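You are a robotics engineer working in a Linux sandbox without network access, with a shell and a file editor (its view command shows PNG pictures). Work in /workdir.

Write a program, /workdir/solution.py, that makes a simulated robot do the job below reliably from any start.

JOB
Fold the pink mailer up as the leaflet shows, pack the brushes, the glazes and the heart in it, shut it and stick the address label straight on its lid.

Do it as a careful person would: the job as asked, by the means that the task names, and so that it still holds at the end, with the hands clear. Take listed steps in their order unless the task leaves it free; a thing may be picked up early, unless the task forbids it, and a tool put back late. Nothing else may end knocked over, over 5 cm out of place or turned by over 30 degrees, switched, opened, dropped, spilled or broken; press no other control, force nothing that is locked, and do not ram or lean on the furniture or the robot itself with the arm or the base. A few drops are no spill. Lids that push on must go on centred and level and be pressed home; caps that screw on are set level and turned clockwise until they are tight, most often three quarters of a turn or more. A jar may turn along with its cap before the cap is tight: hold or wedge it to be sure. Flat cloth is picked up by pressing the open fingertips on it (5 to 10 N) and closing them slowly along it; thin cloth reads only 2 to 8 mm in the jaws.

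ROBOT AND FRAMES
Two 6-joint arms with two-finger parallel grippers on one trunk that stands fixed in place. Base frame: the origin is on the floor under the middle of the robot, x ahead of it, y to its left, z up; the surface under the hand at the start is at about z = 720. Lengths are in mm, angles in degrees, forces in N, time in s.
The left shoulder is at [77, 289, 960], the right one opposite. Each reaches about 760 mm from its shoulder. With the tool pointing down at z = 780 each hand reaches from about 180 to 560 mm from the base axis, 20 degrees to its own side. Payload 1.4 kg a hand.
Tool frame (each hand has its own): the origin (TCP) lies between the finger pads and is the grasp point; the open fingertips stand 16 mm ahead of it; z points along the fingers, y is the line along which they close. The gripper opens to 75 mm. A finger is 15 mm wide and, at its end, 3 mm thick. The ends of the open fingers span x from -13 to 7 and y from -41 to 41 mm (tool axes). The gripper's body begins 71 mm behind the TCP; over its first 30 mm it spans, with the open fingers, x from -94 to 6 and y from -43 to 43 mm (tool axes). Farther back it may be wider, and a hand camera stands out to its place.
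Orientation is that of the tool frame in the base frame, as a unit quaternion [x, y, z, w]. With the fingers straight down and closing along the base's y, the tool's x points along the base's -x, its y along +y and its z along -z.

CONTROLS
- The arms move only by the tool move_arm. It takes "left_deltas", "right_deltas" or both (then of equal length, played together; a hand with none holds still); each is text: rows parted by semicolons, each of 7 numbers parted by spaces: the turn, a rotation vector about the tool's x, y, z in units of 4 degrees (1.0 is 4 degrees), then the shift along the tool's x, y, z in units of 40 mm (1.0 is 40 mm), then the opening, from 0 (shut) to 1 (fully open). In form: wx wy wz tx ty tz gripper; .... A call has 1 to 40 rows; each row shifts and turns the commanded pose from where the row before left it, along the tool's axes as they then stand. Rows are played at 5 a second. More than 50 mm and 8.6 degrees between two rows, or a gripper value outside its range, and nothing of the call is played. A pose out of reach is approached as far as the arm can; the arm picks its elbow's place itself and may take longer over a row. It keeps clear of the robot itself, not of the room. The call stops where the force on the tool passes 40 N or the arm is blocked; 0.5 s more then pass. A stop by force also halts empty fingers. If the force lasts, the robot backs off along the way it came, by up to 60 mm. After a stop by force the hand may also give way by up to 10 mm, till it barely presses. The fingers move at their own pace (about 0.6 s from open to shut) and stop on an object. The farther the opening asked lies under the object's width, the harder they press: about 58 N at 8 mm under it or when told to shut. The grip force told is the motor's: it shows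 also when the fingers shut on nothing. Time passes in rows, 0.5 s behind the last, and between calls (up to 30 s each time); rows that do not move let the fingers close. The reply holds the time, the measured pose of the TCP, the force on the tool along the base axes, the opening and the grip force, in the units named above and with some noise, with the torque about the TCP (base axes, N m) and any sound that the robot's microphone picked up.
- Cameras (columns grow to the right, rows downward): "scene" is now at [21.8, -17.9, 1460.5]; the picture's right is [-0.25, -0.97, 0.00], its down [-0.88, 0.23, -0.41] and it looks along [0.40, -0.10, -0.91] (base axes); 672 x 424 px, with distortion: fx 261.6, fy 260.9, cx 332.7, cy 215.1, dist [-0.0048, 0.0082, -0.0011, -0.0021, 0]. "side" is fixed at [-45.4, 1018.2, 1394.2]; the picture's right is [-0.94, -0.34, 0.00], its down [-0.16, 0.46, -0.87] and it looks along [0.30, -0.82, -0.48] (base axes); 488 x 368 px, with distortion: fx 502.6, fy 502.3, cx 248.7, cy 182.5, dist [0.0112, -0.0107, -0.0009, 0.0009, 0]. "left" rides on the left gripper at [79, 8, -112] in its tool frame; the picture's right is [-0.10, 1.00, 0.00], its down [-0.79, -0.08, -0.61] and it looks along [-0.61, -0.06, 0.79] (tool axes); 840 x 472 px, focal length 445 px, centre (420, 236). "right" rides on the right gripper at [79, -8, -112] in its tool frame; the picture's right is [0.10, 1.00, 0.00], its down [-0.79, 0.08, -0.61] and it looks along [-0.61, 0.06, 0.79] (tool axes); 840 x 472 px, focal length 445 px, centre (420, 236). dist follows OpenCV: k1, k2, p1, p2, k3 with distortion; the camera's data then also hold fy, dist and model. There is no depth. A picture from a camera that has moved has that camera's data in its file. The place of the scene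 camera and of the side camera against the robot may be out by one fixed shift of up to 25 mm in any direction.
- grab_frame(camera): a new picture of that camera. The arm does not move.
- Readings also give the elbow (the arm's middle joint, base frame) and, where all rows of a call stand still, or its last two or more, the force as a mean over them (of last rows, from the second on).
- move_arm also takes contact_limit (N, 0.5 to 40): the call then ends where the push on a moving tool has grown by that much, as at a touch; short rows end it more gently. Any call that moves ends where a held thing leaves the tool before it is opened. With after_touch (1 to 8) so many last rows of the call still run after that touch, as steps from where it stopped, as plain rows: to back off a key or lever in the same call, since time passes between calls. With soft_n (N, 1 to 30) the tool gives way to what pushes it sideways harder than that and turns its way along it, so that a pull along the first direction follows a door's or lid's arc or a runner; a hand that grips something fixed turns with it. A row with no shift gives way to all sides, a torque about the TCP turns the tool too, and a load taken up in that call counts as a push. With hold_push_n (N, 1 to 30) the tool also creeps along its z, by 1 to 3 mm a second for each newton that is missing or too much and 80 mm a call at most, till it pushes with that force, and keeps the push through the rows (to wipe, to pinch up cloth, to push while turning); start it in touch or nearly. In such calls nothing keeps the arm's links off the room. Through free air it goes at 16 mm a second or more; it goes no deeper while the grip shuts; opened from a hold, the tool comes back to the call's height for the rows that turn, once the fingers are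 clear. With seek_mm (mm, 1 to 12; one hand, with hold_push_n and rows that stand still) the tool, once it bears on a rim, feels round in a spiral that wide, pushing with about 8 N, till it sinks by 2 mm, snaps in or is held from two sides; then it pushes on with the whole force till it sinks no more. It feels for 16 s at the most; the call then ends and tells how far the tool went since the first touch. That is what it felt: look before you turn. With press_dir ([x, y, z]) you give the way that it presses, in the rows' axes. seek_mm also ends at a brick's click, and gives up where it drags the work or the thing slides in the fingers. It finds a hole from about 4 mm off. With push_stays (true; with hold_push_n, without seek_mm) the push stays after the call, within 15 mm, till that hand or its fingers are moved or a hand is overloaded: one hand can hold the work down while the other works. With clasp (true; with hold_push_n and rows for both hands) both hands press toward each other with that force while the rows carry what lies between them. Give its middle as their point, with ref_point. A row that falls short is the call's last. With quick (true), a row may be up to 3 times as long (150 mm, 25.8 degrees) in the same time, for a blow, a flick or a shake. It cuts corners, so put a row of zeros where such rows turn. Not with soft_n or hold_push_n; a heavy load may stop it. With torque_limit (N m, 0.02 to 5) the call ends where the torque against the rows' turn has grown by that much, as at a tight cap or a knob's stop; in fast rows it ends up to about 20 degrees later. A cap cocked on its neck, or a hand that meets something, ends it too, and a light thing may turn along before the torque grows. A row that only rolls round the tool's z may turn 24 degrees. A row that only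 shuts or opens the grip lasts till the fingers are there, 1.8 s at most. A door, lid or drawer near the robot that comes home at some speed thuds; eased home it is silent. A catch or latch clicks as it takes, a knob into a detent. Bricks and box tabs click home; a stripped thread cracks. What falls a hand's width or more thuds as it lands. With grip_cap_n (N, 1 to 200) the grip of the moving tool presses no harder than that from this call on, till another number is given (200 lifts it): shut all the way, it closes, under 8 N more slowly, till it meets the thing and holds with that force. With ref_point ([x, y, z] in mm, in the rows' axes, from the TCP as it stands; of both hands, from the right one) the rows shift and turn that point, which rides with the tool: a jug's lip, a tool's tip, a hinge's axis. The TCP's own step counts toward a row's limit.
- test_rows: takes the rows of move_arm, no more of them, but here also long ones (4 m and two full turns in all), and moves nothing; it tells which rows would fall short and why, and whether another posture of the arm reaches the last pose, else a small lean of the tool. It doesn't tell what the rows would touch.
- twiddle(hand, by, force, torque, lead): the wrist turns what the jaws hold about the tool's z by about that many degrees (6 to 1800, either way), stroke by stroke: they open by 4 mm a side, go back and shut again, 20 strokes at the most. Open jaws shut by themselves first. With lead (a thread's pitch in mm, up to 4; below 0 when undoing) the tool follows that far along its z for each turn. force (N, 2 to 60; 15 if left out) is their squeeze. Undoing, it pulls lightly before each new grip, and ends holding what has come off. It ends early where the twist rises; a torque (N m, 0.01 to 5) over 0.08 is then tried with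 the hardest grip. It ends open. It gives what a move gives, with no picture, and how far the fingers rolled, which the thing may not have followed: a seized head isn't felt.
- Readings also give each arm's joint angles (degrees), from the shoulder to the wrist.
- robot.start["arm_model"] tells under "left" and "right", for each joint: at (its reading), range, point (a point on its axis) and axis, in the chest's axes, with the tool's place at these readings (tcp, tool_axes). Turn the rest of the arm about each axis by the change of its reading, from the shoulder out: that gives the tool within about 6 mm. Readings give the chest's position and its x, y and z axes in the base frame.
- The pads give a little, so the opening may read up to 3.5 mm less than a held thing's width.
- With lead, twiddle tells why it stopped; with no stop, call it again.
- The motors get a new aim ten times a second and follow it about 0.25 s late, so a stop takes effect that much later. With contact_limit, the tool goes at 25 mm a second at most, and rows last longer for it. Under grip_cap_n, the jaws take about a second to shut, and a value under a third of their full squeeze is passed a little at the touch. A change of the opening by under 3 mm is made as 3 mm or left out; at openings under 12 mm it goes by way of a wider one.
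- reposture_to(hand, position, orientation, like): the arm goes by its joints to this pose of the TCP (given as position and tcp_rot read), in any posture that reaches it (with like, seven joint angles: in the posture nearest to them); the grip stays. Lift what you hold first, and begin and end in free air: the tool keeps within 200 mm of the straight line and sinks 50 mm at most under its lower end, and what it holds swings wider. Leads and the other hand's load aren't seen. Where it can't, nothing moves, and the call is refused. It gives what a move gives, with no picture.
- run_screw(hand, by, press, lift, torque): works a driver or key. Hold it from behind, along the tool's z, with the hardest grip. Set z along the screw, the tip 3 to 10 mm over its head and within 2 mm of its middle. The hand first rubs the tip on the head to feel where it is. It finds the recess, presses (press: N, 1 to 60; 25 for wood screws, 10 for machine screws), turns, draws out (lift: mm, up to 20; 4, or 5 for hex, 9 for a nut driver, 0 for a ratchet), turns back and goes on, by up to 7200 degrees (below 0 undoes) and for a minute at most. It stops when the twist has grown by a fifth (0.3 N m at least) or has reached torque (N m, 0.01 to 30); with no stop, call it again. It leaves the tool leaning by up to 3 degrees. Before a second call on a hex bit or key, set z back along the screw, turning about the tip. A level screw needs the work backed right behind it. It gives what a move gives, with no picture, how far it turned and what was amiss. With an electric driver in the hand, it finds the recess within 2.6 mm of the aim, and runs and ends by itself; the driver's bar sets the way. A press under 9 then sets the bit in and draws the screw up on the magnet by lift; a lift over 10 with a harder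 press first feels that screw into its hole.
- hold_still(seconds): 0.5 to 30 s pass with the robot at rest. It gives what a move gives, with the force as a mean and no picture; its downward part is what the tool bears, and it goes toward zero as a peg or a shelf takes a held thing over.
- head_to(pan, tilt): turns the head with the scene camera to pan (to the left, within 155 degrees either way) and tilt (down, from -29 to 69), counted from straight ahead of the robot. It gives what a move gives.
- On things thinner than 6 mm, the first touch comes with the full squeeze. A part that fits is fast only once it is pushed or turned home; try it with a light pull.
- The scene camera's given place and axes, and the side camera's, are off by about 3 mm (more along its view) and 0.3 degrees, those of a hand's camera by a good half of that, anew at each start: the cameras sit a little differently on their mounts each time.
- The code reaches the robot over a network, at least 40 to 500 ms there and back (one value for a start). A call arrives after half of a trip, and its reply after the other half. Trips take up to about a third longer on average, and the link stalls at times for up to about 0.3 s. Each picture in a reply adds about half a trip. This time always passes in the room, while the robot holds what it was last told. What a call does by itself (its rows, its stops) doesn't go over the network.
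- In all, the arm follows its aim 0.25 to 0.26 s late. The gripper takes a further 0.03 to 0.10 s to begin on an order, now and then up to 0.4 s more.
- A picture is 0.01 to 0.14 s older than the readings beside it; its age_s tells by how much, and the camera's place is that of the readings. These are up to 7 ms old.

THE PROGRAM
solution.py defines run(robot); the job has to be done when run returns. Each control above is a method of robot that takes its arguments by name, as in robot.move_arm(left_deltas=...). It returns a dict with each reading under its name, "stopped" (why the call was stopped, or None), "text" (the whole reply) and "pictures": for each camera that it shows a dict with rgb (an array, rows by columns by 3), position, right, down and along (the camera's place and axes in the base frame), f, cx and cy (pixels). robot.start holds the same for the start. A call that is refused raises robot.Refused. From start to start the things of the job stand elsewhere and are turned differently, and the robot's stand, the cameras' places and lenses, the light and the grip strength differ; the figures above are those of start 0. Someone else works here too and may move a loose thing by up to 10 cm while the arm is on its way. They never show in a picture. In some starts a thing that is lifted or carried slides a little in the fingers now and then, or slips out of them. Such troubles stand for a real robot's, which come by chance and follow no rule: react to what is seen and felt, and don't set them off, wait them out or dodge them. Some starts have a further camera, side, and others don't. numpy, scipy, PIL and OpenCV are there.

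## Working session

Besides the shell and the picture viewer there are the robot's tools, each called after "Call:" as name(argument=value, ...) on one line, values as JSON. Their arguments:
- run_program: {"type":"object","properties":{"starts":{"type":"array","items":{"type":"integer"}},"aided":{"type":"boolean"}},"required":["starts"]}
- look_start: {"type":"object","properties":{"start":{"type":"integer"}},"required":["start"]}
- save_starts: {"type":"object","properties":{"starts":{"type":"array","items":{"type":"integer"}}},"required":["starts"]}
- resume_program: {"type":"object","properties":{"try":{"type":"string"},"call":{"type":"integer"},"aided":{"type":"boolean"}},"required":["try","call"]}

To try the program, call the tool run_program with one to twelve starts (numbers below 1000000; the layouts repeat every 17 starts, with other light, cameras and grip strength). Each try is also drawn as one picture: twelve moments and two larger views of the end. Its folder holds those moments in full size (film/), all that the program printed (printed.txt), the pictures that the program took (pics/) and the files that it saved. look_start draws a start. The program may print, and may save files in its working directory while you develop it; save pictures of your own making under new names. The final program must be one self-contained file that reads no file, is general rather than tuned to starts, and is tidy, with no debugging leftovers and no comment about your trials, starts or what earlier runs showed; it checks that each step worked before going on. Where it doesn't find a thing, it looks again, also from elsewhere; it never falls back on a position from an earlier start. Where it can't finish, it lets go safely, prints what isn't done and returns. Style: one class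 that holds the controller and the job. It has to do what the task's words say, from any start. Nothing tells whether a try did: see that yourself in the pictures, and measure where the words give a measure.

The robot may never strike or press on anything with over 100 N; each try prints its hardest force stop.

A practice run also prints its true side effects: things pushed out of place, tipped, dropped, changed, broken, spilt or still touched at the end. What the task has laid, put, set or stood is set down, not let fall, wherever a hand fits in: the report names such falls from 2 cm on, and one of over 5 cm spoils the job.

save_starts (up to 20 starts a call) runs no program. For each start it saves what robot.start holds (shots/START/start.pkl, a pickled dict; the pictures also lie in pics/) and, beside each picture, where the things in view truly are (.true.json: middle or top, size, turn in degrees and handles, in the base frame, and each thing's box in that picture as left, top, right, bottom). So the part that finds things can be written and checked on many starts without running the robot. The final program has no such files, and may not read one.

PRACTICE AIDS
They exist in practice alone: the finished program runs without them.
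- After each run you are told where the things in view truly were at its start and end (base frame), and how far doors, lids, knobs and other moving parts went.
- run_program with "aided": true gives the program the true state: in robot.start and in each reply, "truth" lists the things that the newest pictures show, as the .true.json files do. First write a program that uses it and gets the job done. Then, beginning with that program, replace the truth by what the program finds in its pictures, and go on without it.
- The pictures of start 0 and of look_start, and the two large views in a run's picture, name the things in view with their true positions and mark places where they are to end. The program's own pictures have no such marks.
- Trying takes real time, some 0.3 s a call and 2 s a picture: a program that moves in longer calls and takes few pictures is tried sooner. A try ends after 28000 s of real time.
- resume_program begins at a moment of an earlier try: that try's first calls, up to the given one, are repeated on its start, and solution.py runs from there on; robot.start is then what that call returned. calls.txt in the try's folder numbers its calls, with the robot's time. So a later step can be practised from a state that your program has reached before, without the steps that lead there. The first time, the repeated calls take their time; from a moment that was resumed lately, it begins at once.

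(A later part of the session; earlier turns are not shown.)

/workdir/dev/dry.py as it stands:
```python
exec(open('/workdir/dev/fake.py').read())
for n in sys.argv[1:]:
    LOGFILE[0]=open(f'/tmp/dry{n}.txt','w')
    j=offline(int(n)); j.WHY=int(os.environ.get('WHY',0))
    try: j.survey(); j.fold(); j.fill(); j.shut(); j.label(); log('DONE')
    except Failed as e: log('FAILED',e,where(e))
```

```bash
cd /workdir; ls dev; wc -l dev/c*.py; cat dev/dryall.sh; cat dev/mk.sh; cat dev/e51.py
```

```text
L.sh
base.py
c0_head.py
c1_arm.py
c2_see.py
c3_move.py
c4_plan.py
c5_fold.py
c6_lid.py
c7_pack.py
c8_label.py
c9_job.py
dry.py
dryall.sh
e1.py
e10.py
e11.py
e12.py
e13.py
e14.py
e15.py
e16.py
e17.py
e18.py
e19.py
e2.py
e20.py
e21.py
e22.py
e23.py
e24.py
e25.py
e26.py
e27.py
e28.py
e29.py
e3.py
e30.py
e31.py
e32.py
e33.py
e34.py
e35.py
e4.py
e40.py
e41.py
e5.py
e50.py
e51.py
e52.py
e57.py
e58.py
e59.py
e6.py
e60.py
e61.py
e62.py
e63.py
e7.py
e8.py
e9.py
ed.py
edge.py
eres.py
fake.py
fmap.py
full.py
gsee.py
gtest.py
harness.py
last.sh
lay.py
map1.py
map2.py
mfit.py
mk.sh
mont.py
old
old2
over.py
p1.py
p2.py
pdata.py
plot.py
rect.py
res.sh
sol_079.py
sum.sh
t1.py
t10.py
t11.py
t12.py
t13.py
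t14.py
t15.py
t2.py
t20.py
t21.py
t3.py
t30.py
t31.py
t32.py
t33.py
t4.py
t5.py
t6.py
t7.py
t8.py
t9.py
t_near.py
worlds
   330 dev/c0_head.py
   136 dev/c1_arm.py
   370 dev/c2_see.py
   133 dev/c3_move.py
   348 dev/c4_plan.py
   598 dev/c5_fold.py
   113 dev/c6_lid.py
   200 dev/c7_pack.py
   161 dev/c8_label.py
   137 dev/c9_job.py
  2526 total
#!/bin/bash
# dryall.sh layouts...   (two at a time, in the background)
cd /workdir/dev; rm -f /tmp/dry*.txt /tmp/dryerr*
printf '%s\n' "$@" | WHY=1 OMP_NUM_THREADS=1 xargs -P2 -I{} sh -c 'timeout 500 python3 dry.py {} > /tmp/dryerr{} 2>&1'
for n in "$@"; do echo "== $n $(grep STEP /tmp/dry$n.txt | tail -1 | cut -c1-90) $(tail -1 /tmp/dry$n.txt | cut -c1-60) $(tail -n1 /tmp/dryerr$n | cut -c1-150)"; grep -E "TROUBLE" /tmp/dry$n.txt | cut -c1-150 | uniq -c | head -3; done
#!/bin/bash
cd /workdir/dev; cat c[0-9]_*.py harness.py $1 > ../solution.py; python3 -m py_compile ../solution.py
CK=None
def experiment(j):
    j.survey(); j.say('surveyed'); j.mark('cal')
    pickle.dump(dict(things=j.things,places=j.places,edge=j.edge,x=j.x),open('world.pkl','wb'))
    T=j.robot.truth
    if T:
        m=T['pink mailer']; G=j.box()@inverse(pose([*m['centre'][:2],720],rz(m['yaw'])))
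        for n,k in (('brushes','brushes'),('glazes','glazes'),('heart','heart'),('board','goods board'),('label','address label')):
            if k in T:
                t=T[k]; log('ERR',n,difference(j.places[n],G@pose([*t['centre'][:2],t['foot_top_z'][1]],rz(t['yaw']-90*(n=='heart'))))[[0,1,2,5]])
    log('edge',j.edge,'leaflet',j.places['leaflet'][:3,3],{h:j.things[h+' furniture'].T[1,3] for h in HANDS})
    j.fold(); j.fill(); j.shut(); j.label(); j.snap('scene'); j.say('DONE'); print('done',j.label_off)
```

```bash
cd /workdir; cat dev/c7_pack.py
```

```text
    # ------------------------------------------------------------ packing

    def lies_behind(self, name, line):
        """Whether a thing was last seen in the tray, behind a line and clear of where the wings come down."""
        if name not in self.stowed:
            return False
        good = GOODS[name]
        outline = disc(good.length / 2) if name == 'heart' else oblong(good.length, good.width - 2)
        X, Y, _ = apply(self.stowed[name], np.c_[outline, 0 * outline[:, 0]]).T
        return np.abs(X).max() < 86 and line < Y.min() and Y.max() < 64

    def find(self, hand, name):
        """Seeks a thing that is not where it was, with a hand's camera: first where the head sees its like."""
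        self.rest(hand)
        last, tray = self.place_of(name)[:3, 3], self.box()[:3, 3]
        points = [last, tray, (last + tray) / 2, *(last + rz(angle) @ [110, 0, 0] for angle in (0, 120, 240))]
        if self.seek(self.watch(), name, 330, 180):
            points.insert(0, self.places[name][:3, 3])
        for point in points:
            with suppress(Failed):
                if self.seek(self.look_down(hand, point, OVERVIEW), name, 130, 180, point):
                    return
        self.keep(name, pose(last, self.places[name][:3, :3]))
        raise Failed(f'the {name} cannot be found')

    @staticmethod
    def grip_on(good, lean, roll, flip):
        """The tool's pose in the frame of a thing's top, with the fingertips just above what it lies on."""
        grip = pose([good.handle, 0, 0], rx(roll) @ rz(180 * (flip > 0)) @ ry(-lean) @ DOWN) @ pose([1, 0, 6 - TIP])
        tips = apply(grip, [(x, y * (good.width / 2 + 5), TIP) for x in (-4, 7) for y in (-1, 1)])
        return pose([0, 0, 3.5 - good.height - tips[:, 2].min()]) @ grip

    def wide_for(self, name):
        """The opening with which the fingers come down over a thing."""
        return min(GOODS[name].width + (12 if name in self.stowed else 22), 75)

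    def carry_plan(self, hand, name, target, lean, ranges, merit=None, first=0):
        """The grip on a thing, and its next place, that suit both the picking up and, from stage 3, the setting down."""
        good, wide, start = GOODS[name], self.wide_for(name), self.place_of(name)

        def plan(*values):
            grip = self.grip_on(good, *values[:3])
            A, B = start @ grip, target(*values[3:]) @ grip
            return [A @ VIEW, pose([0, 0, 30]) @ A, A, pose([0, 0, 85]) @ B, B][first:]

        stages = [dict(opening=wide), dict(opening=wide, ignore=[name]),
                  dict(opening=wide, touch='all', ignore=[name, 'board', 'floor']),
                  dict(opening=good.width), dict(opening=good.width + 7, touch='all', ignore=['floor', name])]
        ranges = [(-45, 15, lean), (-28, 0, 28), (-1, 0, 1), *ranges]
        values = self.choose(hand, plan, ranges, stages[first:], merit, jumps=(0, -1))
        self.planned = self.box()
        return self.grip_on(good, *values[:3]), target(*values[3:])

    def pack_plan(self, hand, name, first=0):
        """How a thing is carried into the tray."""
        good, row = GOODS[name], GOODS[name].row
        if name == 'heart':
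            row += np.clip(self.stowed['glazes'][1, 3] - GOODS['glazes'].end + 1, -5, 0)

        def target(around):
            return self.box() @ pose([0, row, CARD + good.height], rz(good.yaw + 180 * (around > 0)))

        return self.carry_plan(hand, name, target, 45, [(-1, 0, 1)], first=first)

    def fetch_plan(self, hand, name):
        """How a thing is carried to a free and handy place on the table."""
        good = GOODS[name]
        solids = [block(self.box(), 200, 122, 0, 65), *(solid for key, solid in self.things.items() if key != name)]
        rim = rim_points(oblong(good.length, good.width), 10)[0] - [0, 0, good.height - 3]

        def target(x, y, yaw):
            return pose([x, -SIDE[hand] * y, TABLE + good.height], rz(yaw))

        def merit(*values):
            points = apply(target(*values[3:]), rim)
            return min(points[:, 0].min() - self.edge, *(distance(solid, points).min() - 15 for solid in solids)) / 25

        return self.carry_plan(hand, name, target, 65, [(350, 420, 500), (60, 220, 460), (-180, 0, 180)], merit)

    def next_carry(self, hand, name, enough):
        """The way into the tray or, if no grip suits both that and where a thing lies, to a handier place."""
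        self.room = 9.0
        with suppress(Failed):
            plan = self.pack_plan(hand, name)
            if self.room > enough:
                return plan
        return self.fetch_plan(hand, name)

    def reach_for(self, hand, name, enough):
        """Brings the open fingers down round a thing that the hand's camera sees. Returns the grip and the next place."""
        higher = 0.0
        for _ in range(6):
            grip, place = self.next_carry(hand, name, enough)
            planned = self.place_of(name)
            self.go(hand, planned @ grip @ VIEW, self.wide_for(name))
            if not self.seek(self.shot(hand), name, 35, 18):
                raise Failed(f'the {name} had moved')
            if np.abs(difference(self.places[name], planned)).max() < 14:
                T = pose([0, 0, higher]) @ self.places[name] @ grip
                self.move(hand, pose([0, 0, 24]) @ T, step=10)
                self.settle(hand, tries=2)
                self.move(hand, T, step=6)
                if self.miss(hand)[2] < 4:
                    return grip, place
                self.say('blocked', hand)
                self.move(hand, pose([0, 0, 30]) @ T, step=8)
                higher += 2.5
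        raise Failed(f'the fingers do not get round the {name}')

    def pick(self, hand, name, enough):
        """Picks a thing up. Returns the grip on it and its next place."""
        arm, good = self.arms[hand], GOODS[name]
        grip, place = self.reach_for(hand, name, enough)
        self.settle(hand, tries=1)
        self.move(hand, opening=0, grip_cap_n=12)
        self.say('gripped', hand)
        if not -6 < arm.opening - good.width < 5:
            raise Failed(f'the fingers missed the {name}')
        self.things.pop(name, None)
        along = np.linspace(-1, 1, 7) * (good.length - good.width) / 2
        arm.cargo = np.c_[apply(inverse(grip), [(x, 0, -good.height / 2) for x in along]), np.full(7, good.width / 2)]
        arm.source = pose([0, 0, 30]) @ arm.goal
        self.move(hand, arm.source, step=8)
        return grip, place

    def put(self, hand, name, T, slide=(0, 0, 0)):
        """Sets down what a hand has carried to above a pose; it may slide it along just before."""
        arm, good = self.arms[hand], GOODS[name]
        self.say('carried', hand)
        if self.fallen or arm.opening < good.width - 8:
            self.fallen = True
            raise Failed(f'the {name} slipped out of the fingers')
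        self.move(hand, pose([0, 0, 24]) @ T, step=10)
        self.settle(hand, tries=2)
        self.move(hand, pose([0, 0, 4]) @ T, step=5)
        if self.miss(hand)[2] > 9:
            raise Failed(f'something is in the way of the {name}')
        T = pose(slide) @ T
        self.move(hand, pose([0, 0, 4]) @ T, T, step=3)
        self.move(hand, push=[0, 0, -2])
        self.say('set', hand)
        arm.cargo = NO_CARGO
        self.move(hand, opening=good.width + 7, push=[0, 0, 0], grip_cap_n=200)
        self.move(hand, pose([0, 0, 24]) @ T, step=6)

    def inspect(self, hand, name):
        """Raises a hand out of the tray and sees where a thing has come to lie."""
        self.move(hand, pose([0, 0, 65]) @ self.arms[hand].goal, step=12)
        cam = self.look_down(hand, self.place_of(name)[:3, 3], OVERVIEW)
        if not (self.refit(cam, ()) and self.seek(cam, name, 30, 18)):
            self.find(hand, name)
        self.say('packed')

    def pack(self, hand, name):
        """Carries a thing on its way into the tray. There the heart pushes what lies behind it to the back."""
        good = GOODS[name]
        self.pack_plan(hand, name, first=3 * (name not in self.stowed))
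        enough = min(0.45, self.room - 0.15)
        yield
        grip, place = self.pick(hand, name, enough)
        if not self.over_tray(place[:3, 3]):
            self.go(hand, pose([0, 0, 50]) @ place @ grip)
            self.put(hand, name, place @ grip)
            return self.keep(name, place)
        T = self.approach(hand, [pose([0, 0, z]) @ place @ grip for z in (85, 0)], None)[1]
        slide = self.box()[:3, 1] * (good.end - good.row) * (name == 'heart')
        self.put(hand, name, T, slide)
        self.keep(name, pose(slide / 2) @ T @ inverse(grip))
        self.inspect(hand, name)

    def nudge_back(self, hand, name):
        """Pushes a thing in the tray back into its row: with shut fingers, which open for the last of the way."""
        good, lies = GOODS[name], self.stowed[name]
        X, Y = lies[:2, 3]
        first = Y - (good.width / 2 + 8 * abs(lies[1, 0])) / abs(lies[0, 0]) - 12
        last = good.end - good.width / 2 - 4
        spread = 2 * max(last - max(first, 10), 0)

        def plan(lean, roll, flip):
            R = self.box()[:3, :3] @ rx(roll) @ rz(180 * (flip > 0)) @ ry(-lean) @ DOWN
            near, far = (self.standing(R, apply(self.box(), [X, y, CARD + 4 + gap / 2 * abs(np.sin(np.radians(roll)))]))
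                         for y, gap in ((first, 0), (last - spread / 2, spread)))
            return [pose([0, 0, 85]) @ near, near, far]

        stages = [dict(opening=0), *(dict(opening=gap, touch='all', ignore=['floor']) for gap in (0, spread))]
        path = plan(*self.choose(hand, plan, [(-45, 15, 45), (-10, 0, 14 if spread else 30), (-1, 0, 1)], stages))
        yield
        path = self.approach(hand, path, 0)
        self.move(hand, pose([0, 0, 20]) @ path[1], step=10)
        self.settle(hand, tries=2)
        self.move(hand, path[1], step=6)
        if self.miss(hand)[2] < 8:
            self.move(hand, path[2], opening=spread, ramp=True, step=4)
            self.settle(hand, tries=1)
            self.say('nudged', hand)
            self.move(hand, pose(self.box()[:3, :3] @ [0, -6, 2]) @ path[2], step=6)
            self.stowed[name] = pose([X, good.end, lies[2, 3]])
        self.leeway += 2
        self.inspect(hand, name)
```

```bash
cd /workdir; cat dev/c9_job.py; cat dev/dry.py; cat dev/fake.py
```

```text
    # ------------------------------------------------------------ the job

    def recover(self, *creases):
        """Takes both hands away and sees how the mailer and these creases stand."""
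        for hand in sorted(HANDS, key=lambda hand: hand == self.carrier):
            self.withdraw(hand)
        self.loosen(10, 5)
        self.watch(*creases)

    def until_done(self, what, todo, make_step, wish, creases=(), tries=6):
        """Repeats a step until `todo` no longer names any hands that it is left to."""
        for _ in range(tries):
            if not todo():
                break
            try:
                self.perform(make_step, todo(), wish)
            except Failed as trouble:
                self.note('TROUBLE', what, trouble, where(trouble))
                self.recover(*creases)
            self.say('STEP ' + what)
        if todo():
            raise Failed(what + ' did not work')
        self.mark(what.replace(' ', '_'))

    def bend(self, panel, least, make_step, wish, tries=6):
        """Repeats a step until a panel in the middle, or the two of its kind, stay bent by this much."""
        creases = {hand: panel if panel in PANELS else f'{hand} {panel}' for hand in HANDS}
        self.until_done(f'bending the {panel} by {least} degrees',
                        lambda: [hand for hand, name in creases.items() if self.angles()[name] < least or name in self.unfinished],
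                        make_step, wish, sorted(set(creases.values())), tries)

    def unrolled(self):
        return [hand for hand in HANDS if hand not in self.seated]

    def fold_walls(self):
        """Rolls both side walls; one hand holds the mailer while the other one works."""
        for _ in range(8):
            todo = self.unrolled()
            if not todo:
                break
            try:
                if len(todo) == 1:
                    self.perform(self.roll, todo, 'second wall')
                elif self.angles()['back'] < 20 and not self.carrier:
                    self.perform(lambda hand: self.raise_back(hand, 64, 30), HANDS, 'back')
                else:
                    self.perform(self.roll, [OTHER[self.carrier]] if self.carrier else todo, 'first wall')
            except Failed as trouble:
                self.note('TROUBLE walls', trouble, where(trouble))
                x, P, raised = self.x.copy(), self.P.copy(), self.angles()['back'] > 15
                self.recover(*['back'] * (len(todo) == 2), *[f'{hand} {part}' for hand in todo for part in ('outer', 'inner')])
                if raised and self.angles()['back'] < 15:
                    self.x, self.P = x, P       # the blank has tipped onto its lid
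                    self.expect({'back': 26}, 4)
            self.say('STEP roll')
            self.mark('wall%d' % len(self.unrolled()))
        if self.unrolled():
            raise Failed('rolling the side walls did not work')
        self.mark('tray')

    def fold(self):
        self.bend('back ear', 80, self.fold_back_ear, 'back ear')
        self.bend('front', 38, self.raise_front, 'front')
        self.bend('front', 66, self.overfold_front, 'overfold')
        self.bend('front ear', 80, self.fold_front_ear, 'front ear')
        self.bend('inner', 9, self.lift_inner_wall, 'side')
        self.fold_walls()
        self.fold_lid()

    def fold_lid(self):
        self.bend('wing', 80, self.fold_wing, 'lid')
        self.bend('flap', 68, self.fold_flap, 'lid')

    def hands_for(self, name):
        hand = 'left' if self.place_of(name)[1, 3] > -60 else 'right'
        return [hand, OTHER[hand]] if name in self.stowed else [hand]

    def stow(self, name):
        """Brings a thing into the tray and into its row. After a trouble it is sought; after a fall it is set down anew."""
        self.leeway, self.fallen, lost = 0.0, False, False
        for _ in range(12):
            try:
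                if lost:
                    self.find(self.hands_for(name)[0], name)
                fallen, self.fallen, lost = self.fallen, False, False
                if not fallen and self.lies_behind(name, GOODS[name].line - self.leeway):
                    break
                straight = self.lies_behind(name, -36) and abs(self.stowed[name][0, 0]) > 0.85
                step = self.nudge_back if straight and name != 'heart' and not fallen else self.pack
                self.perform(lambda hand: step(hand, name), self.hands_for(name), 'lid')
            except Failed as trouble:
                self.note('TROUBLE', name, trouble, where(trouble))
                self.recover()
                lost = True
            self.say('STEP ' + name)
        if name not in self.stowed:
            raise Failed(f'packing the {name} did not work')
        self.mark('packed_' + name)

    def fill(self):
        for name in GOODS:
            self.stow(name)
        self.rest(*HANDS)

    def shut(self):
        for _ in range(5):
            with suppress(Failed):
                if self.angles()['lid'] < 30:
                    self.fold_lid()
                return self.bend('lid', 80, self.shut_lid, 'lid', tries=1)
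        raise Failed('the lid does not stay shut')

    def label(self):
        self.until_done('laying the label', lambda: [] if self.label_laid else ['right'], self.stick_label, 'lid', tries=3)
        self.until_done('pressing the label on', lambda: [] if self.label_off else HANDS, self.press_label, 'lid', tries=2)
        if self.label_off[0] > 10 or self.label_off[1] > 5:
            print('The label is stuck %.0f mm and %.0f degrees off its place.' % self.label_off)

    def work(self):
        steps = [('find the things', self.survey), ('fold the mailer', self.fold), ('pack the goods', self.fill),
                 ('shut the lid', self.shut), ('stick the label on', self.label)]
        try:
            while steps:
                steps[0][1]()
                steps.pop(0)
        except (Failed, self.robot.Refused) as trouble:
            print(f'Stopped: {trouble}. Not done:', ', '.join(name for name, _ in steps))
            for hand in HANDS:
                with suppress(Failed, self.robot.Refused):
                    self.withdraw(hand)
        else:
            print('The mailer is folded, packed, shut and labelled.')


def run(robot):
    Packer(robot).work()
exec(open('/workdir/dev/fake.py').read())
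for n in sys.argv[1:]:
    LOGFILE[0]=open(f'/tmp/dry{n}.txt','w')
    j=offline(int(n)); j.WHY=int(os.environ.get('WHY',0))
    try: j.survey(); j.fold(); j.fill(); j.shut(); j.label(); log('DONE')
    except Failed as e: log('FAILED',e,where(e))
"""offline stand-in robot: ideal kinematics, no physics; for syntax/planner checks"""
import pickle,json,glob,sys,time,os
exec(compile(''.join(open(f).read() for f in sorted(glob.glob('/workdir/dev/c[0-9]_*.py')))+open('/workdir/dev/harness.py').read(),'/tmp/all.py','exec'))
open('/tmp/all.py','w').write(''.join(open(f).read() for f in sorted(glob.glob('/workdir/dev/c[0-9]_*.py')))+open('/workdir/dev/harness.py').read())
class Fake:
    Refused=RuntimeError
    def __init__(s,n):
        s.start=pickle.load(open(f'/workdir/shots/{n}/start.pkl','rb')); s.r=dict(s.start); s.j=Packer(s); s.rows=0; s.width={h:0 for h in HANDS}
        s.T={h:s.j.arms[h].read for h in HANDS}; s.things={}
        for f in glob.glob(f'/workdir/shots/{n}/pics/*.true.json'):
            for t in json.load(open(f))['things']: s.things[t['name']]=t
    def move_arm(s,**k):
        n=0
        for h in HANDS:
            if h+'_deltas' in k:
                rows=k[h+'_deltas'].split(';'); n=len(rows)
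                for row in rows:
                    v=np.array(row.split(),float); assert np.linalg.norm(v[:3])*4<8.6 and np.linalg.norm(v[3:6])*40<50
                    s.T[h]=s.T[h]@pose(v[3:6]*40,turn(v[:3]*4))
                q=s.j.solve(h,s.T[h])[0]
                s.r.update({h+'_joint angles':list(np.insert(q,2,0)),h+'_position':s.T[h][:3,3],h+'_tcp_rot':Rotation.from_matrix(s.T[h][:3,:3]).as_quat(),h+'_opening':max(v[6]*75,s.width[h])})
        s.r.update(stopped=None,text='',time=s.r['time']+n*0.2+0.9); return dict(s.r)
    def hold_still(s,**k): return dict(s.r)
    def head_to(s,**k): return dict(s.r)
    def grab_frame(s,**k): return {}
class Dry(Dev):
    KEEP=False
    def shot(s,n): return None
    def realign(s,h): pass
    def settle(s,*a,**k): pass
    def track(s,c,**k): return True
    def gauge(s,*a): return False
    def misfit(s,c): return 0 if c is None else Packer.misfit(s,c)
    def heave(s,g): return True
    def overfold_front(s,h):
        g=super().overfold_front(h); next(g); yield; s.holding(h,2.5,next,g,None)
    def say(s,tag,*h):
        if tag.startswith('STEP'): log(tag,'t%d'%s.reply['time'],'cpu %d'%(time.process_time()-s.t0),s.x[:3])
    def lab(s,*a): pass
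    def mark(s,n): pass
    def pry(s,g): return True
    def seat(s,h): s.clicks=2
    def miss(s,h): return np.zeros(3)
    def seek(s,cam,name,*a): s.keep(name,s.place_of(name)); return True
    def spot_label_old(s,h):
        p=s.places['label'][:3,3]; s.look(h,p,0.25*unit((p-s.arms[h].base)*[1,1,0])-[0,0,1],(130,170,260))
    def locate(s,cam,name,frame,*a): return 1.0,frame
    def holding(s,h,w,f,*a):
        s.robot.r.width[h]=w
        try: return f(*a)
        finally: s.robot.r.width[h]=0
    def pinch(s,h,n,p): return s.holding(h,2.5,super().pinch,h,n,p)
    def roll(s,h):
        g=super().roll(h); next(g); yield; s.holding(h,10,next,g,None)
    def pack(s,h,n):
        g=super().pack(h,n); next(g); yield; s.holding(h,GOODS[n].width,next,g,None)
    def survey(j):
        T=j.robot.r.things; j.play({h:[j.rest_pose(h)] for h in HANDS}); t=T['pink mailer']
        j.x[:3]=*t['centre'][:2],t['yaw']
        if j.WORLD: j.things,j.places,j.edge=j.WORLD['things'],j.WORLD['places'],j.WORLD['edge']; j.x=j.WORLD['x']
def offline(n):
    j=Dry.make(Fake(n)); j.t0=time.process_time(); f=f'/workdir/dev/worlds/{n}.pkl'
    j.WORLD=pickle.load(open(f,'rb')) if os.path.exists(f) else None
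    return j
def restored(ck):
    n=int(re.search(r'start(\d+)',ck)[1])%17; j=offline(n); d=pickle.load(open(ck,'rb'))[2]; j.__dict__.update(d)
    for h in HANDS: j.robot.r.T[h]=j.arms[h].command
    LOGFILE[0]=sys.stdout; j.WHY=1
    return j
```

```bash
cd /workdir; timeout 560 bash dev/dryall.sh 4 5; tail -n 12 /tmp/dry4.txt | cut -c1-160; tail -n 12 /tmp/dry5.txt | cut -c1-160
```

```text
== 4 STEP pressing the label on t1068 cpu 136 [412.4 -38.6 -90.6] DONE 
      1   TROUBLE bending the front ear by 80 degrees there is no place on the table that leaves room for the hands until_done:2406 perform:1294
== 5 STEP pressing the label on t1071 cpu 124 [433.3 -54.8 -93.9] DONE 
STEP bending the lid by 80 degrees t952 cpu 127 [412.4 -38.6 -90.6]
  label plan [-9.  -0.1 69.8 40. ] [164.1  15.3 -10.3]
  rehearsed lid right [412.4 -38.6 -90.6] 1.03 False
  label 1.00 [0. 0. 0.]
  label plan [-11.7  -0.1  68.9  39.9] [163.4  15.7 -10. ]
  in jaws 1.00 -0.027809207910307165 [  0. -27.  -0.] -0.06830388509240798
STEP laying the label t1016 cpu 135 [412.4 -38.6 -90.6]
  rehearsed lid left [412.4 -38.6 -90.6] 2.58 False
  label on lid 1.00 [0. 0. 0.]
  label on lid 1.00 [0. 0. 0.]
STEP pressing the label on t1068 cpu 136 [412.4 -38.6 -90.6]
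DONE
STEP bending the lid by 80 degrees t946 cpu 115 [433.3 -54.8 -93.9]
  label plan [ 0.6 -0.  35.1 41. ] [174.2  26.3 -10.6]
  rehearsed lid right [433.3 -54.8 -93.9] 0.98 False
  label 1.00 [0. 0. 0.]
  label plan [ 0.  -0.  34.6 41.3] [27.  42.7 -7.2]
  in jaws 1.00 0.0001123191709052132 [  0. -27.  -0.] -0.06975645126588423
STEP laying the label t1020 cpu 122 [433.3 -54.8 -93.9]
  rehearsed lid left [433.3 -54.8 -93.9] 2.45 False
  label on lid 1.00 [0. 0. 0.]
  label on lid 1.00 [0. 0. 0.]
STEP pressing the label on t1071 cpu 124 [433.3 -54.8 -93.9]
DONE
```

```bash
cd /workdir; grep -n -B14 -A14 TROUBLE /tmp/dry4.txt | cut -c1-170; sed -n '/def perform/,$p' dev/c4_plan.py | head -80
```

```text
25-    why pinch_path right [ 135.4 -101.7   90.3    0.2  -29.    20. ] room -0.23 0: lim-1 [ 42  10 135  41  86 121] c0.4 table?; 1: lim-1 [ 43  18 139  29  85 122] c-0.
26-  rehearsed front ear right [ 321.     5.3 -108.1] -9.00 False
27-    why pinch_path right [ 136.2 -103.5  116.9    0.1  -40.    20. ] room -1.40 0: lim-8 [ 41  -6 161   7  81 129] c-1.3 table?; 1: lim-10 [ 43  11 161 -10  82 131] c-
28-  rehearsed front ear right [ 368.6  -27.3 -133.2] -9.00 False
29-    why pinch_path right [ 136.2 -103.9  113.5    0.   -37.7   19.5] room -1.91 0: lim-14 [ 52   3 149  11  82 134] c-1.9 table?; 1: lim-15 [ 54  17 149  -2  83 136] c
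30-  rehearsed front ear right [ 347.7   51.2 -124.6] -9.00 False
31-    why pinch_path right [ 135.2 -104.1   68.5   -0.    -0.7   -0.6] room -3.25 0: lim-16 [ 66  84  13 106  92  23]; 1: lim-2 [66 78 33 92 92 23] c-0.9 table?; 2: lim5
32-  rehearsed front ear right [ 360.8  109.8 -134.3] -9.00 False
33-    why pinch_path right [ 133.6 -103.4   87.3    0.2  -36.    20. ] room -1.52 0: lim-10 [ 47  12 132  45  85 131] c-0.7 table?; 1: lim-11 [ 48  18 137  33  85 131] c
34-  rehearsed front ear right [ 326.    -8.  -119.3] -9.00 False
35-    why pinch_path right [ 135.3 -103.9   68.2   -0.1   -0.4   -2.1] room -2.97 0: c-1.0 table?; 1: c-1.8 table?; 2: c-0.6 table?; 3: c-1.5 table?; 4: c-2.8 table?; 5:
36-  rehearsed front ear right [ 334.2   13.5 -136.7] -9.00 False
37-    why pinch_path right [ 135.7 -104.3   75.3   -0.1    4.2   -2.3] room -2.95 0: c-2.8 table?; 1: c-2.6 table?; 2: c-1.2 table?; 3: c-2.3 table?; 4: c-2.9 table?; 5:
38-  rehearsed front ear right [ 326.6  114.2 -132.6] -9.00 False
39:  TROUBLE bending the front ear by 80 degrees there is no place on the table that leaves room for the hands until_done:2406 perform:1294
40-STEP bending the front ear by 80 degrees t231 cpu 56 [ 372.7  -26.8 -128.4]
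41-    why pinch_path right [ 135.9 -104.1  116.2    0.4  -38.9   20. ] room -0.17 0: lim1 [ 35  -4 159   9  78 119] c-0.2 table?; 1: lim-1 [ 37  11 159  -7  78 122] c0.3
42-  rehearsed front ear right [ 372.7  -26.8 -128.4] -9.00 False
43-  rehearsed front ear right [321.1  80.9 -46.9] 1.23 True
44-STEP bending the front ear by 80 degrees t307 cpu 67 [321.1  80.9 -46.9]
45-  rehearsed side left [321.1  80.9 -46.9] 0.53 False
46-  rehearsed side right [321.1  80.9 -46.9] 1.03 False
47-STEP bending the inner by 9 degrees t320 cpu 68 [321.1  80.9 -46.9]
48-  rehearsed side left [321.1  80.9 -46.9] 0.59 False
49-  rehearsed side left [322.1  -5.4 -81.4] 1.47 True
50-STEP bending the inner by 9 degrees t355 cpu 73 [322.1  -5.4 -81.4]
51-  rehearsed back left [322.1  -5.4 -81.4] 0.91 False
52-STEP roll t390 cpu 76 [322.1  -5.4 -81.4]
53-    why pinch_path left [-134.8  100.8  -33.4   -0.2    4.1   -0.7] room 0.28 6: c0.3 table?
    def perform(self, make_step, hands, wish, enough=0.65):
        """Does a step with one of these hands, after sliding the mailer to a better place if it is cramped."""
        here, best = self.x[BOX].copy(), SimpleNamespace(room=0.1, step=None)
        elsewhere = self.free_ways(hands, wish) if self.handles() else ()
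        for k, (hand, way) in enumerate(chain([(hand, [here]) for hand in hands], islice(elsewhere, 26))):
            step, least = make_step(hand), best.room + 0.1 * (best.step is not None)
            room, drag = self.rehearse(step, way[-1], least), None
            if room > 0 and len(way) > 1:
                drag = next((d for d in (self.drag(way, *handle) for handle in self.handles())
                             if self.rehearse(d, here, 0.4) > 0), None)
            self.note('rehearsed', wish, hand, way[-1], '%.2f' % room, drag is not None)
            if room > 0 and (drag or len(way) == 1):
                best = SimpleNamespace(room=room, step=step, hand=hand, place=way[-1], drag=drag)
            if best.room >= enough - 0.04 * max(k - 4, 0):
                break
        if best.step is None:
            raise Failed('there is no place on the table that leaves room for the hands')
        if best.drag:
            self.planned = self.box()
            next(best.drag, None)
            if np.abs((self.x[BOX] - best.place) / (12, 12, 5)).max() > 1:
                raise Failed('the mailer did not follow')
        self.planned = self.box(best.place)
        next(best.step, None)
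        self.apart = APART

    def shifted(self, path):
        """Planned poses, carried over to where the mailer is now."""
        return [self.box() @ inverse(self.planned) @ T for T in path]

    def approach(self, hand, path, opening):
        """Goes to the first pose of a planned path, and corrects the path by what the hand's camera sees there."""
        self.go(hand, self.shifted(path)[0], opening)
        self.loosen(1, 0.4)
        shift = slice(ERRORS[hand].start + 6, ERRORS[hand].start + 8)
        self.P[shift, shift] += 0.5 * np.eye(2)
        cam = self.shot(hand)
        if not self.track(cam) and self.misfit(cam) > (0.16 if self.stowed or len(self.arms[hand].cargo) else 0.04):
            raise Failed('the mailer is not where it was')
        return self.shifted(path)
```

```bash
cd /workdir; bash dev/mk.sh e51.py; cp solution.py dev/sol_083.py; wc solution.py
```

```text
  2651  18202 146827 solution.py
```

Call:
run_program(starts=[45,68,71,72,73,69,66,61,64,57,67,65], aided=true)

```text
start 45: the program ran to its end; ended at 1617 s after 717 calls; force stops 1, the hardest at 40 N; side effects: none; picture: runs/083_start45/film.png
truly, at the start (base frame, mm): pink mailer middle [311.0, 16.0, 721.0], turned -79.0 degrees; brushes middle [416.0, 433.0, 738.0], turned 9.0 degrees; pink mailer inside top [315.0, 17.0, 723.0], turned -79.0 degrees; glazes middle [431.0, 360.0, 739.0], turned 14.0 degrees; heart middle [465.0, 289.0, 738.0], turned 5.0 degrees; address label middle [333.0, -399.0, 795.0], turned -104.0 degrees; pink mailer front wall middle [222.0, -1.0, 721.0], turned to 0.0 degrees (shut 90.0, open 0.0); goods board middle [431.0, 360.0, 725.0], turned 11.0 degrees; pink mailer right front ear middle [245.0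, -120.0, 721.0], turned to -0.0 degrees (shut 90.0, open 0.0); pink mailer right outer wall middle [335.0, -112.0, 721.0], turned to -0.0 degrees (shut 90.0, open 0.0); pink mailer right wall top middle [341.0, -146.0, 721.0], turned to -0.0 degrees (shut 90.0, open 0.0); pink mailer left inner wall middle [274.0, 212.0, 721.0], turned to 0.0 degrees (shut 90.0, open 0.0); pink mailer back wall middle [400.0, 32.0, 721.0], turned to -0.0 degrees (shut 90.0, open 0.0); pink mailer right back ear middle [421.0, -87.0, 721.0], turned to 0.0 degrees (shut 90.0, open 0.0); pink mailer right inner wall middle [347.0, -180.0, 721.0], turned to 0.0 degrees (shut 90.0, open 0.0); pink mailer left front ear middle [201.0, 119.0, 721.0], turned to -0.0 degrees (shut 90.0, open 0.0)
truly, at the end (base frame, mm): pink mailer middle [424.0, -47.0, 721.0], turned -91.0 degrees; brushes middle [466.0, -47.0, 731.0], turned -91.0 degrees; pink mailer inside top [428.0, -47.0, 723.0], turned -91.0 degrees; glazes middle [439.0, -47.0, 732.0], turned -91.0 degrees; heart middle [402.0, -47.0, 731.0], turned -91.0 degrees; address label middle [423.0, -71.0, 784.0], turned -91.0 degrees; label feeder middle [377.0, -410.0, 757.0], turned -104.0 degrees; goods board middle [431.0, 360.0, 725.0], turned 11.0 degrees; pink mailer right wall top middle [421.0, -142.0, 784.0], turned to 90.8 degrees (shut 90.0, open 0.0); pink mailer right front ear middle [388.0, -141.0, 752.0], turned to 89.8 degrees (shut 90.0, open 0.0); pink mailer right outer wall middle [421.0, -145.0, 753.0], turned to 89.6 degrees (shut 90.0, open 0.0); pink mailer right inner wall middle [421.0, -138.0, 753.0], turned to 88.6 degrees (shut 90.0, open 0.0); pink mailer right lid wing middle [422.0, -133.0, 759.0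], turned to 92.7 degrees (shut 90.0, open 0.0); pink mailer right back ear middle [453.0, -142.0, 751.0], turned to 90.0 degrees (shut 90.0, open 0.0)
truly, parts that move: pink mailer front wall turns from 90 (shut) to 0 (open) degrees: 0 at the start, 0 to 138.7 on the way, 89.2 at the end; pink mailer right front ear turns from 90 (shut) to 0 (open) degrees: -0 at the start, -5.9 to 161.8 on the way, 89.8 at the end; pink mailer right outer wall turns from 90 (shut) to 0 (open) degrees: -0 at the start, -0.3 to 91.9 on the way, 89.6 at the end; pink mailer right wall top turns from 90 (shut) to 0 (open) degrees: -0 at the start, -4.4 to 91.1 on the way, 90.8 at the end; pink mailer left inner wall turns from 90 (shut) to 0 (open) degrees: 0 at the start, 0 to 105.6 on the way, 89.8 at the end; pink mailer back wall turns from 90 (shut) to 0 (open) degrees: -0 at the start, -0.1 to 91.2 on the way, 91.2 at the end; pink mailer right back ear turns from 90 (shut) to 0 (open) degrees: 0 at the start, 0 to 172 on the way, 90 at the end; pink mailer right inner wall turns from 90 (shut) to 0 (open) degrees: 0 at the start, 0 to 115.5 on the way, 88.6 at the end
done (np.float64(3.2126636059236326), np.float64(4.724236323573642e-16))

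start 68: the program ran to its end; ended at 844 s after 283 calls; force stops 0; side effects: none; picture: runs/083_start68/film.png
truly, at the start (base frame, mm): pink mailer middle [275.0, -116.0, 721.0], turned -119.0 degrees; brushes middle [275.0, 272.0, 738.0], turned 68.0 degrees; pink mailer inside top [278.0, -118.0, 723.0], turned -119.0 degrees; glazes middle [346.0, 246.0, 739.0], turned 73.0 degrees; heart middle [424.0, 240.0, 738.0], turned 64.0 degrees; address label middle [350.0, -489.0, 795.0], turned -108.0 degrees; pink mailer left inner wall middle [370.0, 59.0, 721.0], turned to 0.0 degrees (shut 90.0, open 0.0); goods board middle [346.0, 246.0, 725.0], turned 70.0 degrees; pink mailer left wall top middle [354.0, 29.0, 721.0], turned to -0.0 degrees (shut 90.0, open 0.0); pink mailer left outer wall middle [337.0, -2.0, 721.0], turned to -0.0 degrees (shut 90.0, open 0.0); pink mailer left front ear middle [255.0, 33.0, 721.0], turned to -0.0 degrees (shut 90.0, open 0.0); pink mailer back wall middle [354.0, -160.0, 721.0], turned to -0.0 degrees (shut 90.0, open 0.0); pink mailer right outer wall middle [212.0, -230.0, 721.0], turned to -0.0 degrees (shut 90.0, open 0.0); pink mailer right back ear middle [295.0, -265.0, 721.0], turned to 0.0 degrees (shut 90.0, open 0.0); pink mailer front wall middle [195.0, -73.0, 721.0], turned to 0.0 degrees (shut 90.0, open 0.0); pink mailer left back ear middle [411.0, -52.0, 721.0], turned to 0.0 degrees (shut 90.0, open 0.0)
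truly, at the end (base frame, mm): pink mailer middle [306.0, -199.0, 722.0], turned -98.0 degrees; brushes middle [275.0, 272.0, 738.0], turned 68.0 degrees; pink mailer inside top [310.0, -199.0, 723.0], turned -98.0 degrees; glazes middle [346.0, 246.0, 739.0], turned 73.0 degrees; heart middle [424.0, 240.0, 738.0], turned 64.0 degrees; address label middle [350.0, -489.0, 795.0], turned -108.0 degrees; label feeder middle [393.0, -503.0, 757.0], turned -108.0 degrees; pink mailer right inner wall middle [277.0, -396.0, 722.0], turned to 0.0 degrees (shut 90.0, open 0.0); pink mailer right wall top middle [282.0, -362.0, 722.0], turned to 0.2 degrees (shut 90.0, open 0.0); pink mailer right front ear middle [226.0, -310.0, 751.0], turned to -1.2 degrees (shut 90.0, open 0.0); pink mailer right outer wall middle [287.0, -327.0, 722.0], turned to -0.0 degrees (shut 90.0, open 0.0); pink mailer right back ear middle [381.0, -301.0, 747.0], turned to 98.9 degrees (shut 90.0, open 0.0); goods board middle [346.0, 246.0, 725.0], turned 70.0 degrees; pink mailer right lid wing middle [468.0, -334.0, 722.0], turned to 0.7 degrees (shut 90.0, open 0.0); pink mailer front wall middle [243.0, -190.0, 753.0], turned to 83.1 degrees (shut 90.0, open 0.0); pink mailer back wall middle [395.0, -212.0, 722.0], turned to 0.0 degrees (shut 90.0, open 0.0)
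truly, parts that move: pink mailer left inner wall turns from 90 (shut) to 0 (open) degrees: 0 at the start, 0 to 0.1 on the way, -0 at the end; pink mailer left wall top turns from 90 (shut) to 0 (open) degrees: -0 at the start, -0.1 to 0.1 on the way, 0 at the end; pink mailer left outer wall turns from 90 (shut) to 0 (open) degrees: -0 at the start, -0 to 0.2 on the way, 0 at the end; pink mailer left front ear turns from 90 (shut) to 0 (open) degrees: -0 at the start, -6.7 to 161.7 on the way, 94.2 at the end; pink mailer back wall turns from 90 (shut) to 0 (open) degrees: -0 at the start, -0.1 to 0.4 on the way, 0 at the end; pink mailer right outer wall turns from 90 (shut) to 0 (open) degrees: -0 at the start, -0 to 0.5 on the way, -0 at the end; pink mailer right back ear turns from 90 (shut) to 0 (open) degrees: 0 at the start, 0 to 172 on the way, 98.9 at the end; pink mailer front wall turns from 90 (shut) to 0 (open) degrees: 0 at the start, 0 to 139.5 on the way, 83.1 at the end
FAILED bending the front ear by 80 degrees did not work

start 71: the program ran to its end; ended at 2079 s after 935 calls; force stops 0; side effects: none; picture: runs/083_start71/film.png
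truly, at the start (base frame, mm): pink mailer middle [310.0, -84.0, 721.0], turned -59.0 degrees; brushes middle [257.0, 235.0, 738.0], turned 176.0 degrees; pink mailer inside top [314.0, -82.0, 723.0], turned -59.0 degrees; glazes middle [261.0, 310.0, 739.0], turned -179.0 degrees; heart middle [244.0, 387.0, 738.0], turned 172.0 degrees; address label middle [289.0, -422.0, 795.0], turned -89.0 degrees; pink mailer front wall middle [233.0, -131.0, 721.0], turned to 0.0 degrees (shut 90.0, open 0.0); pink mailer left outer wall middle [243.0, 27.0, 721.0], turned to -0.0 degrees (shut 90.0, open 0.0); pink mailer left front ear middle [171.0, -27.0, 721.0], turned to -0.0 degrees (shut 90.0, open 0.0); pink mailer back wall middle [388.0, -37.0, 721.0], turned to -0.0 degrees (shut 90.0, open 0.0); goods board middle [261.0, 310.0, 725.0], turned 178.0 degrees; pink mailer left wall top middle [225.0, 57.0, 721.0], turned to -0.0 degrees (shut 90.0, open 0.0); pink mailer left back ear middle [323.0, 66.0, 721.0], turned to 0.0 degrees (shut 90.0, open 0.0); pink mailer left inner wall middle [207.0, 86.0, 721.0], turned to 0.0 degrees (shut 90.0, open 0.0); pink mailer left lid wing middle [407.0, 104.0, 721.0], turned to 0.0 degrees (shut 90.0, open 0.0); pink mailer right outer wall middle [378.0, -195.0, 721.0], turned to -0.0 degrees (shut 90.0, open 0.0)
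truly, at the end (base frame, mm): pink mailer middle [444.0, -47.0, 721.0], turned -92.0 degrees; brushes middle [487.0, -47.0, 731.0], turned -92.0 degrees; pink mailer inside top [448.0, -47.0, 723.0], turned -92.0 degrees; glazes middle [460.0, -39.0, 732.0], turned -91.0 degrees; heart middle [422.0, -45.0, 731.0], turned 85.0 degrees; address label middle [436.0, -72.0, 784.0], turned -92.0 degrees; label feeder middle [334.0, -421.0, 757.0], turned -89.0 degrees; goods board middle [261.0, 310.0, 725.0], turned 178.0 degrees; pink mailer right wall top middle [441.0, -142.0, 785.0], turned to 87.3 degrees (shut 90.0, open 0.0); pink mailer right front ear middle [408.0, -141.0, 752.0], turned to 89.5 degrees (shut 90.0, open 0.0); pink mailer right outer wall middle [441.0, -145.0, 753.0], turned to 89.6 degrees (shut 90.0, open 0.0); pink mailer right inner wall middle [441.0, -138.0, 754.0], turned to 92.0 degrees (shut 90.0, open 0.0); pink mailer right lid wing middle [442.0, -133.0, 759.0], turned to 92.4 degrees (shut 90.0, open 0.0); pink mailer right back ear middle [473.0, -143.0, 751.0], turned to 89.5 degrees (shut 90.0, open 0.0)
truly, parts that move: pink mailer front wall turns from 90 (shut) to 0 (open) degrees: 0 at the start, 0 to 138.5 on the way, 89.2 at the end; pink mailer left outer wall turns from 90 (shut) to 0 (open) degrees: -0 at the start, -0.1 to 90.5 on the way, 89.6 at the end; pink mailer left front ear turns from 90 (shut) to 0 (open) degrees: -0 at the start, -5.6 to 159.6 on the way, 89.5 at the end; pink mailer back wall turns from 90 (shut) to 0 (open) degrees: -0 at the start, -0 to 91.2 on the way, 91.2 at the end; pink mailer left wall top turns from 90 (shut) to 0 (open) degrees: -0 at the start, -0.6 to 98.1 on the way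, 86.3 at the end; pink mailer left back ear turns from 90 (shut) to 0 (open) degrees: 0 at the start, 0 to 172 on the way, 89.5 at the end; pink mailer left inner wall turns from 90 (shut) to 0 (open) degrees: 0 at the start, 0 to 103 on the way, 93 at the end; pink mailer left lid wing turns from 90 (shut) to 0 (open) degrees: 0 at the start, 0 to 153.4 on the way, 91.1 at the end
done (np.float64(9.602471232876166), np.float64(2.4999999999999996))

start 72: the program ran to its end; ended at 1808 s after 769 calls; force stops 0; side effects: none; picture: runs/083_start72/film.png
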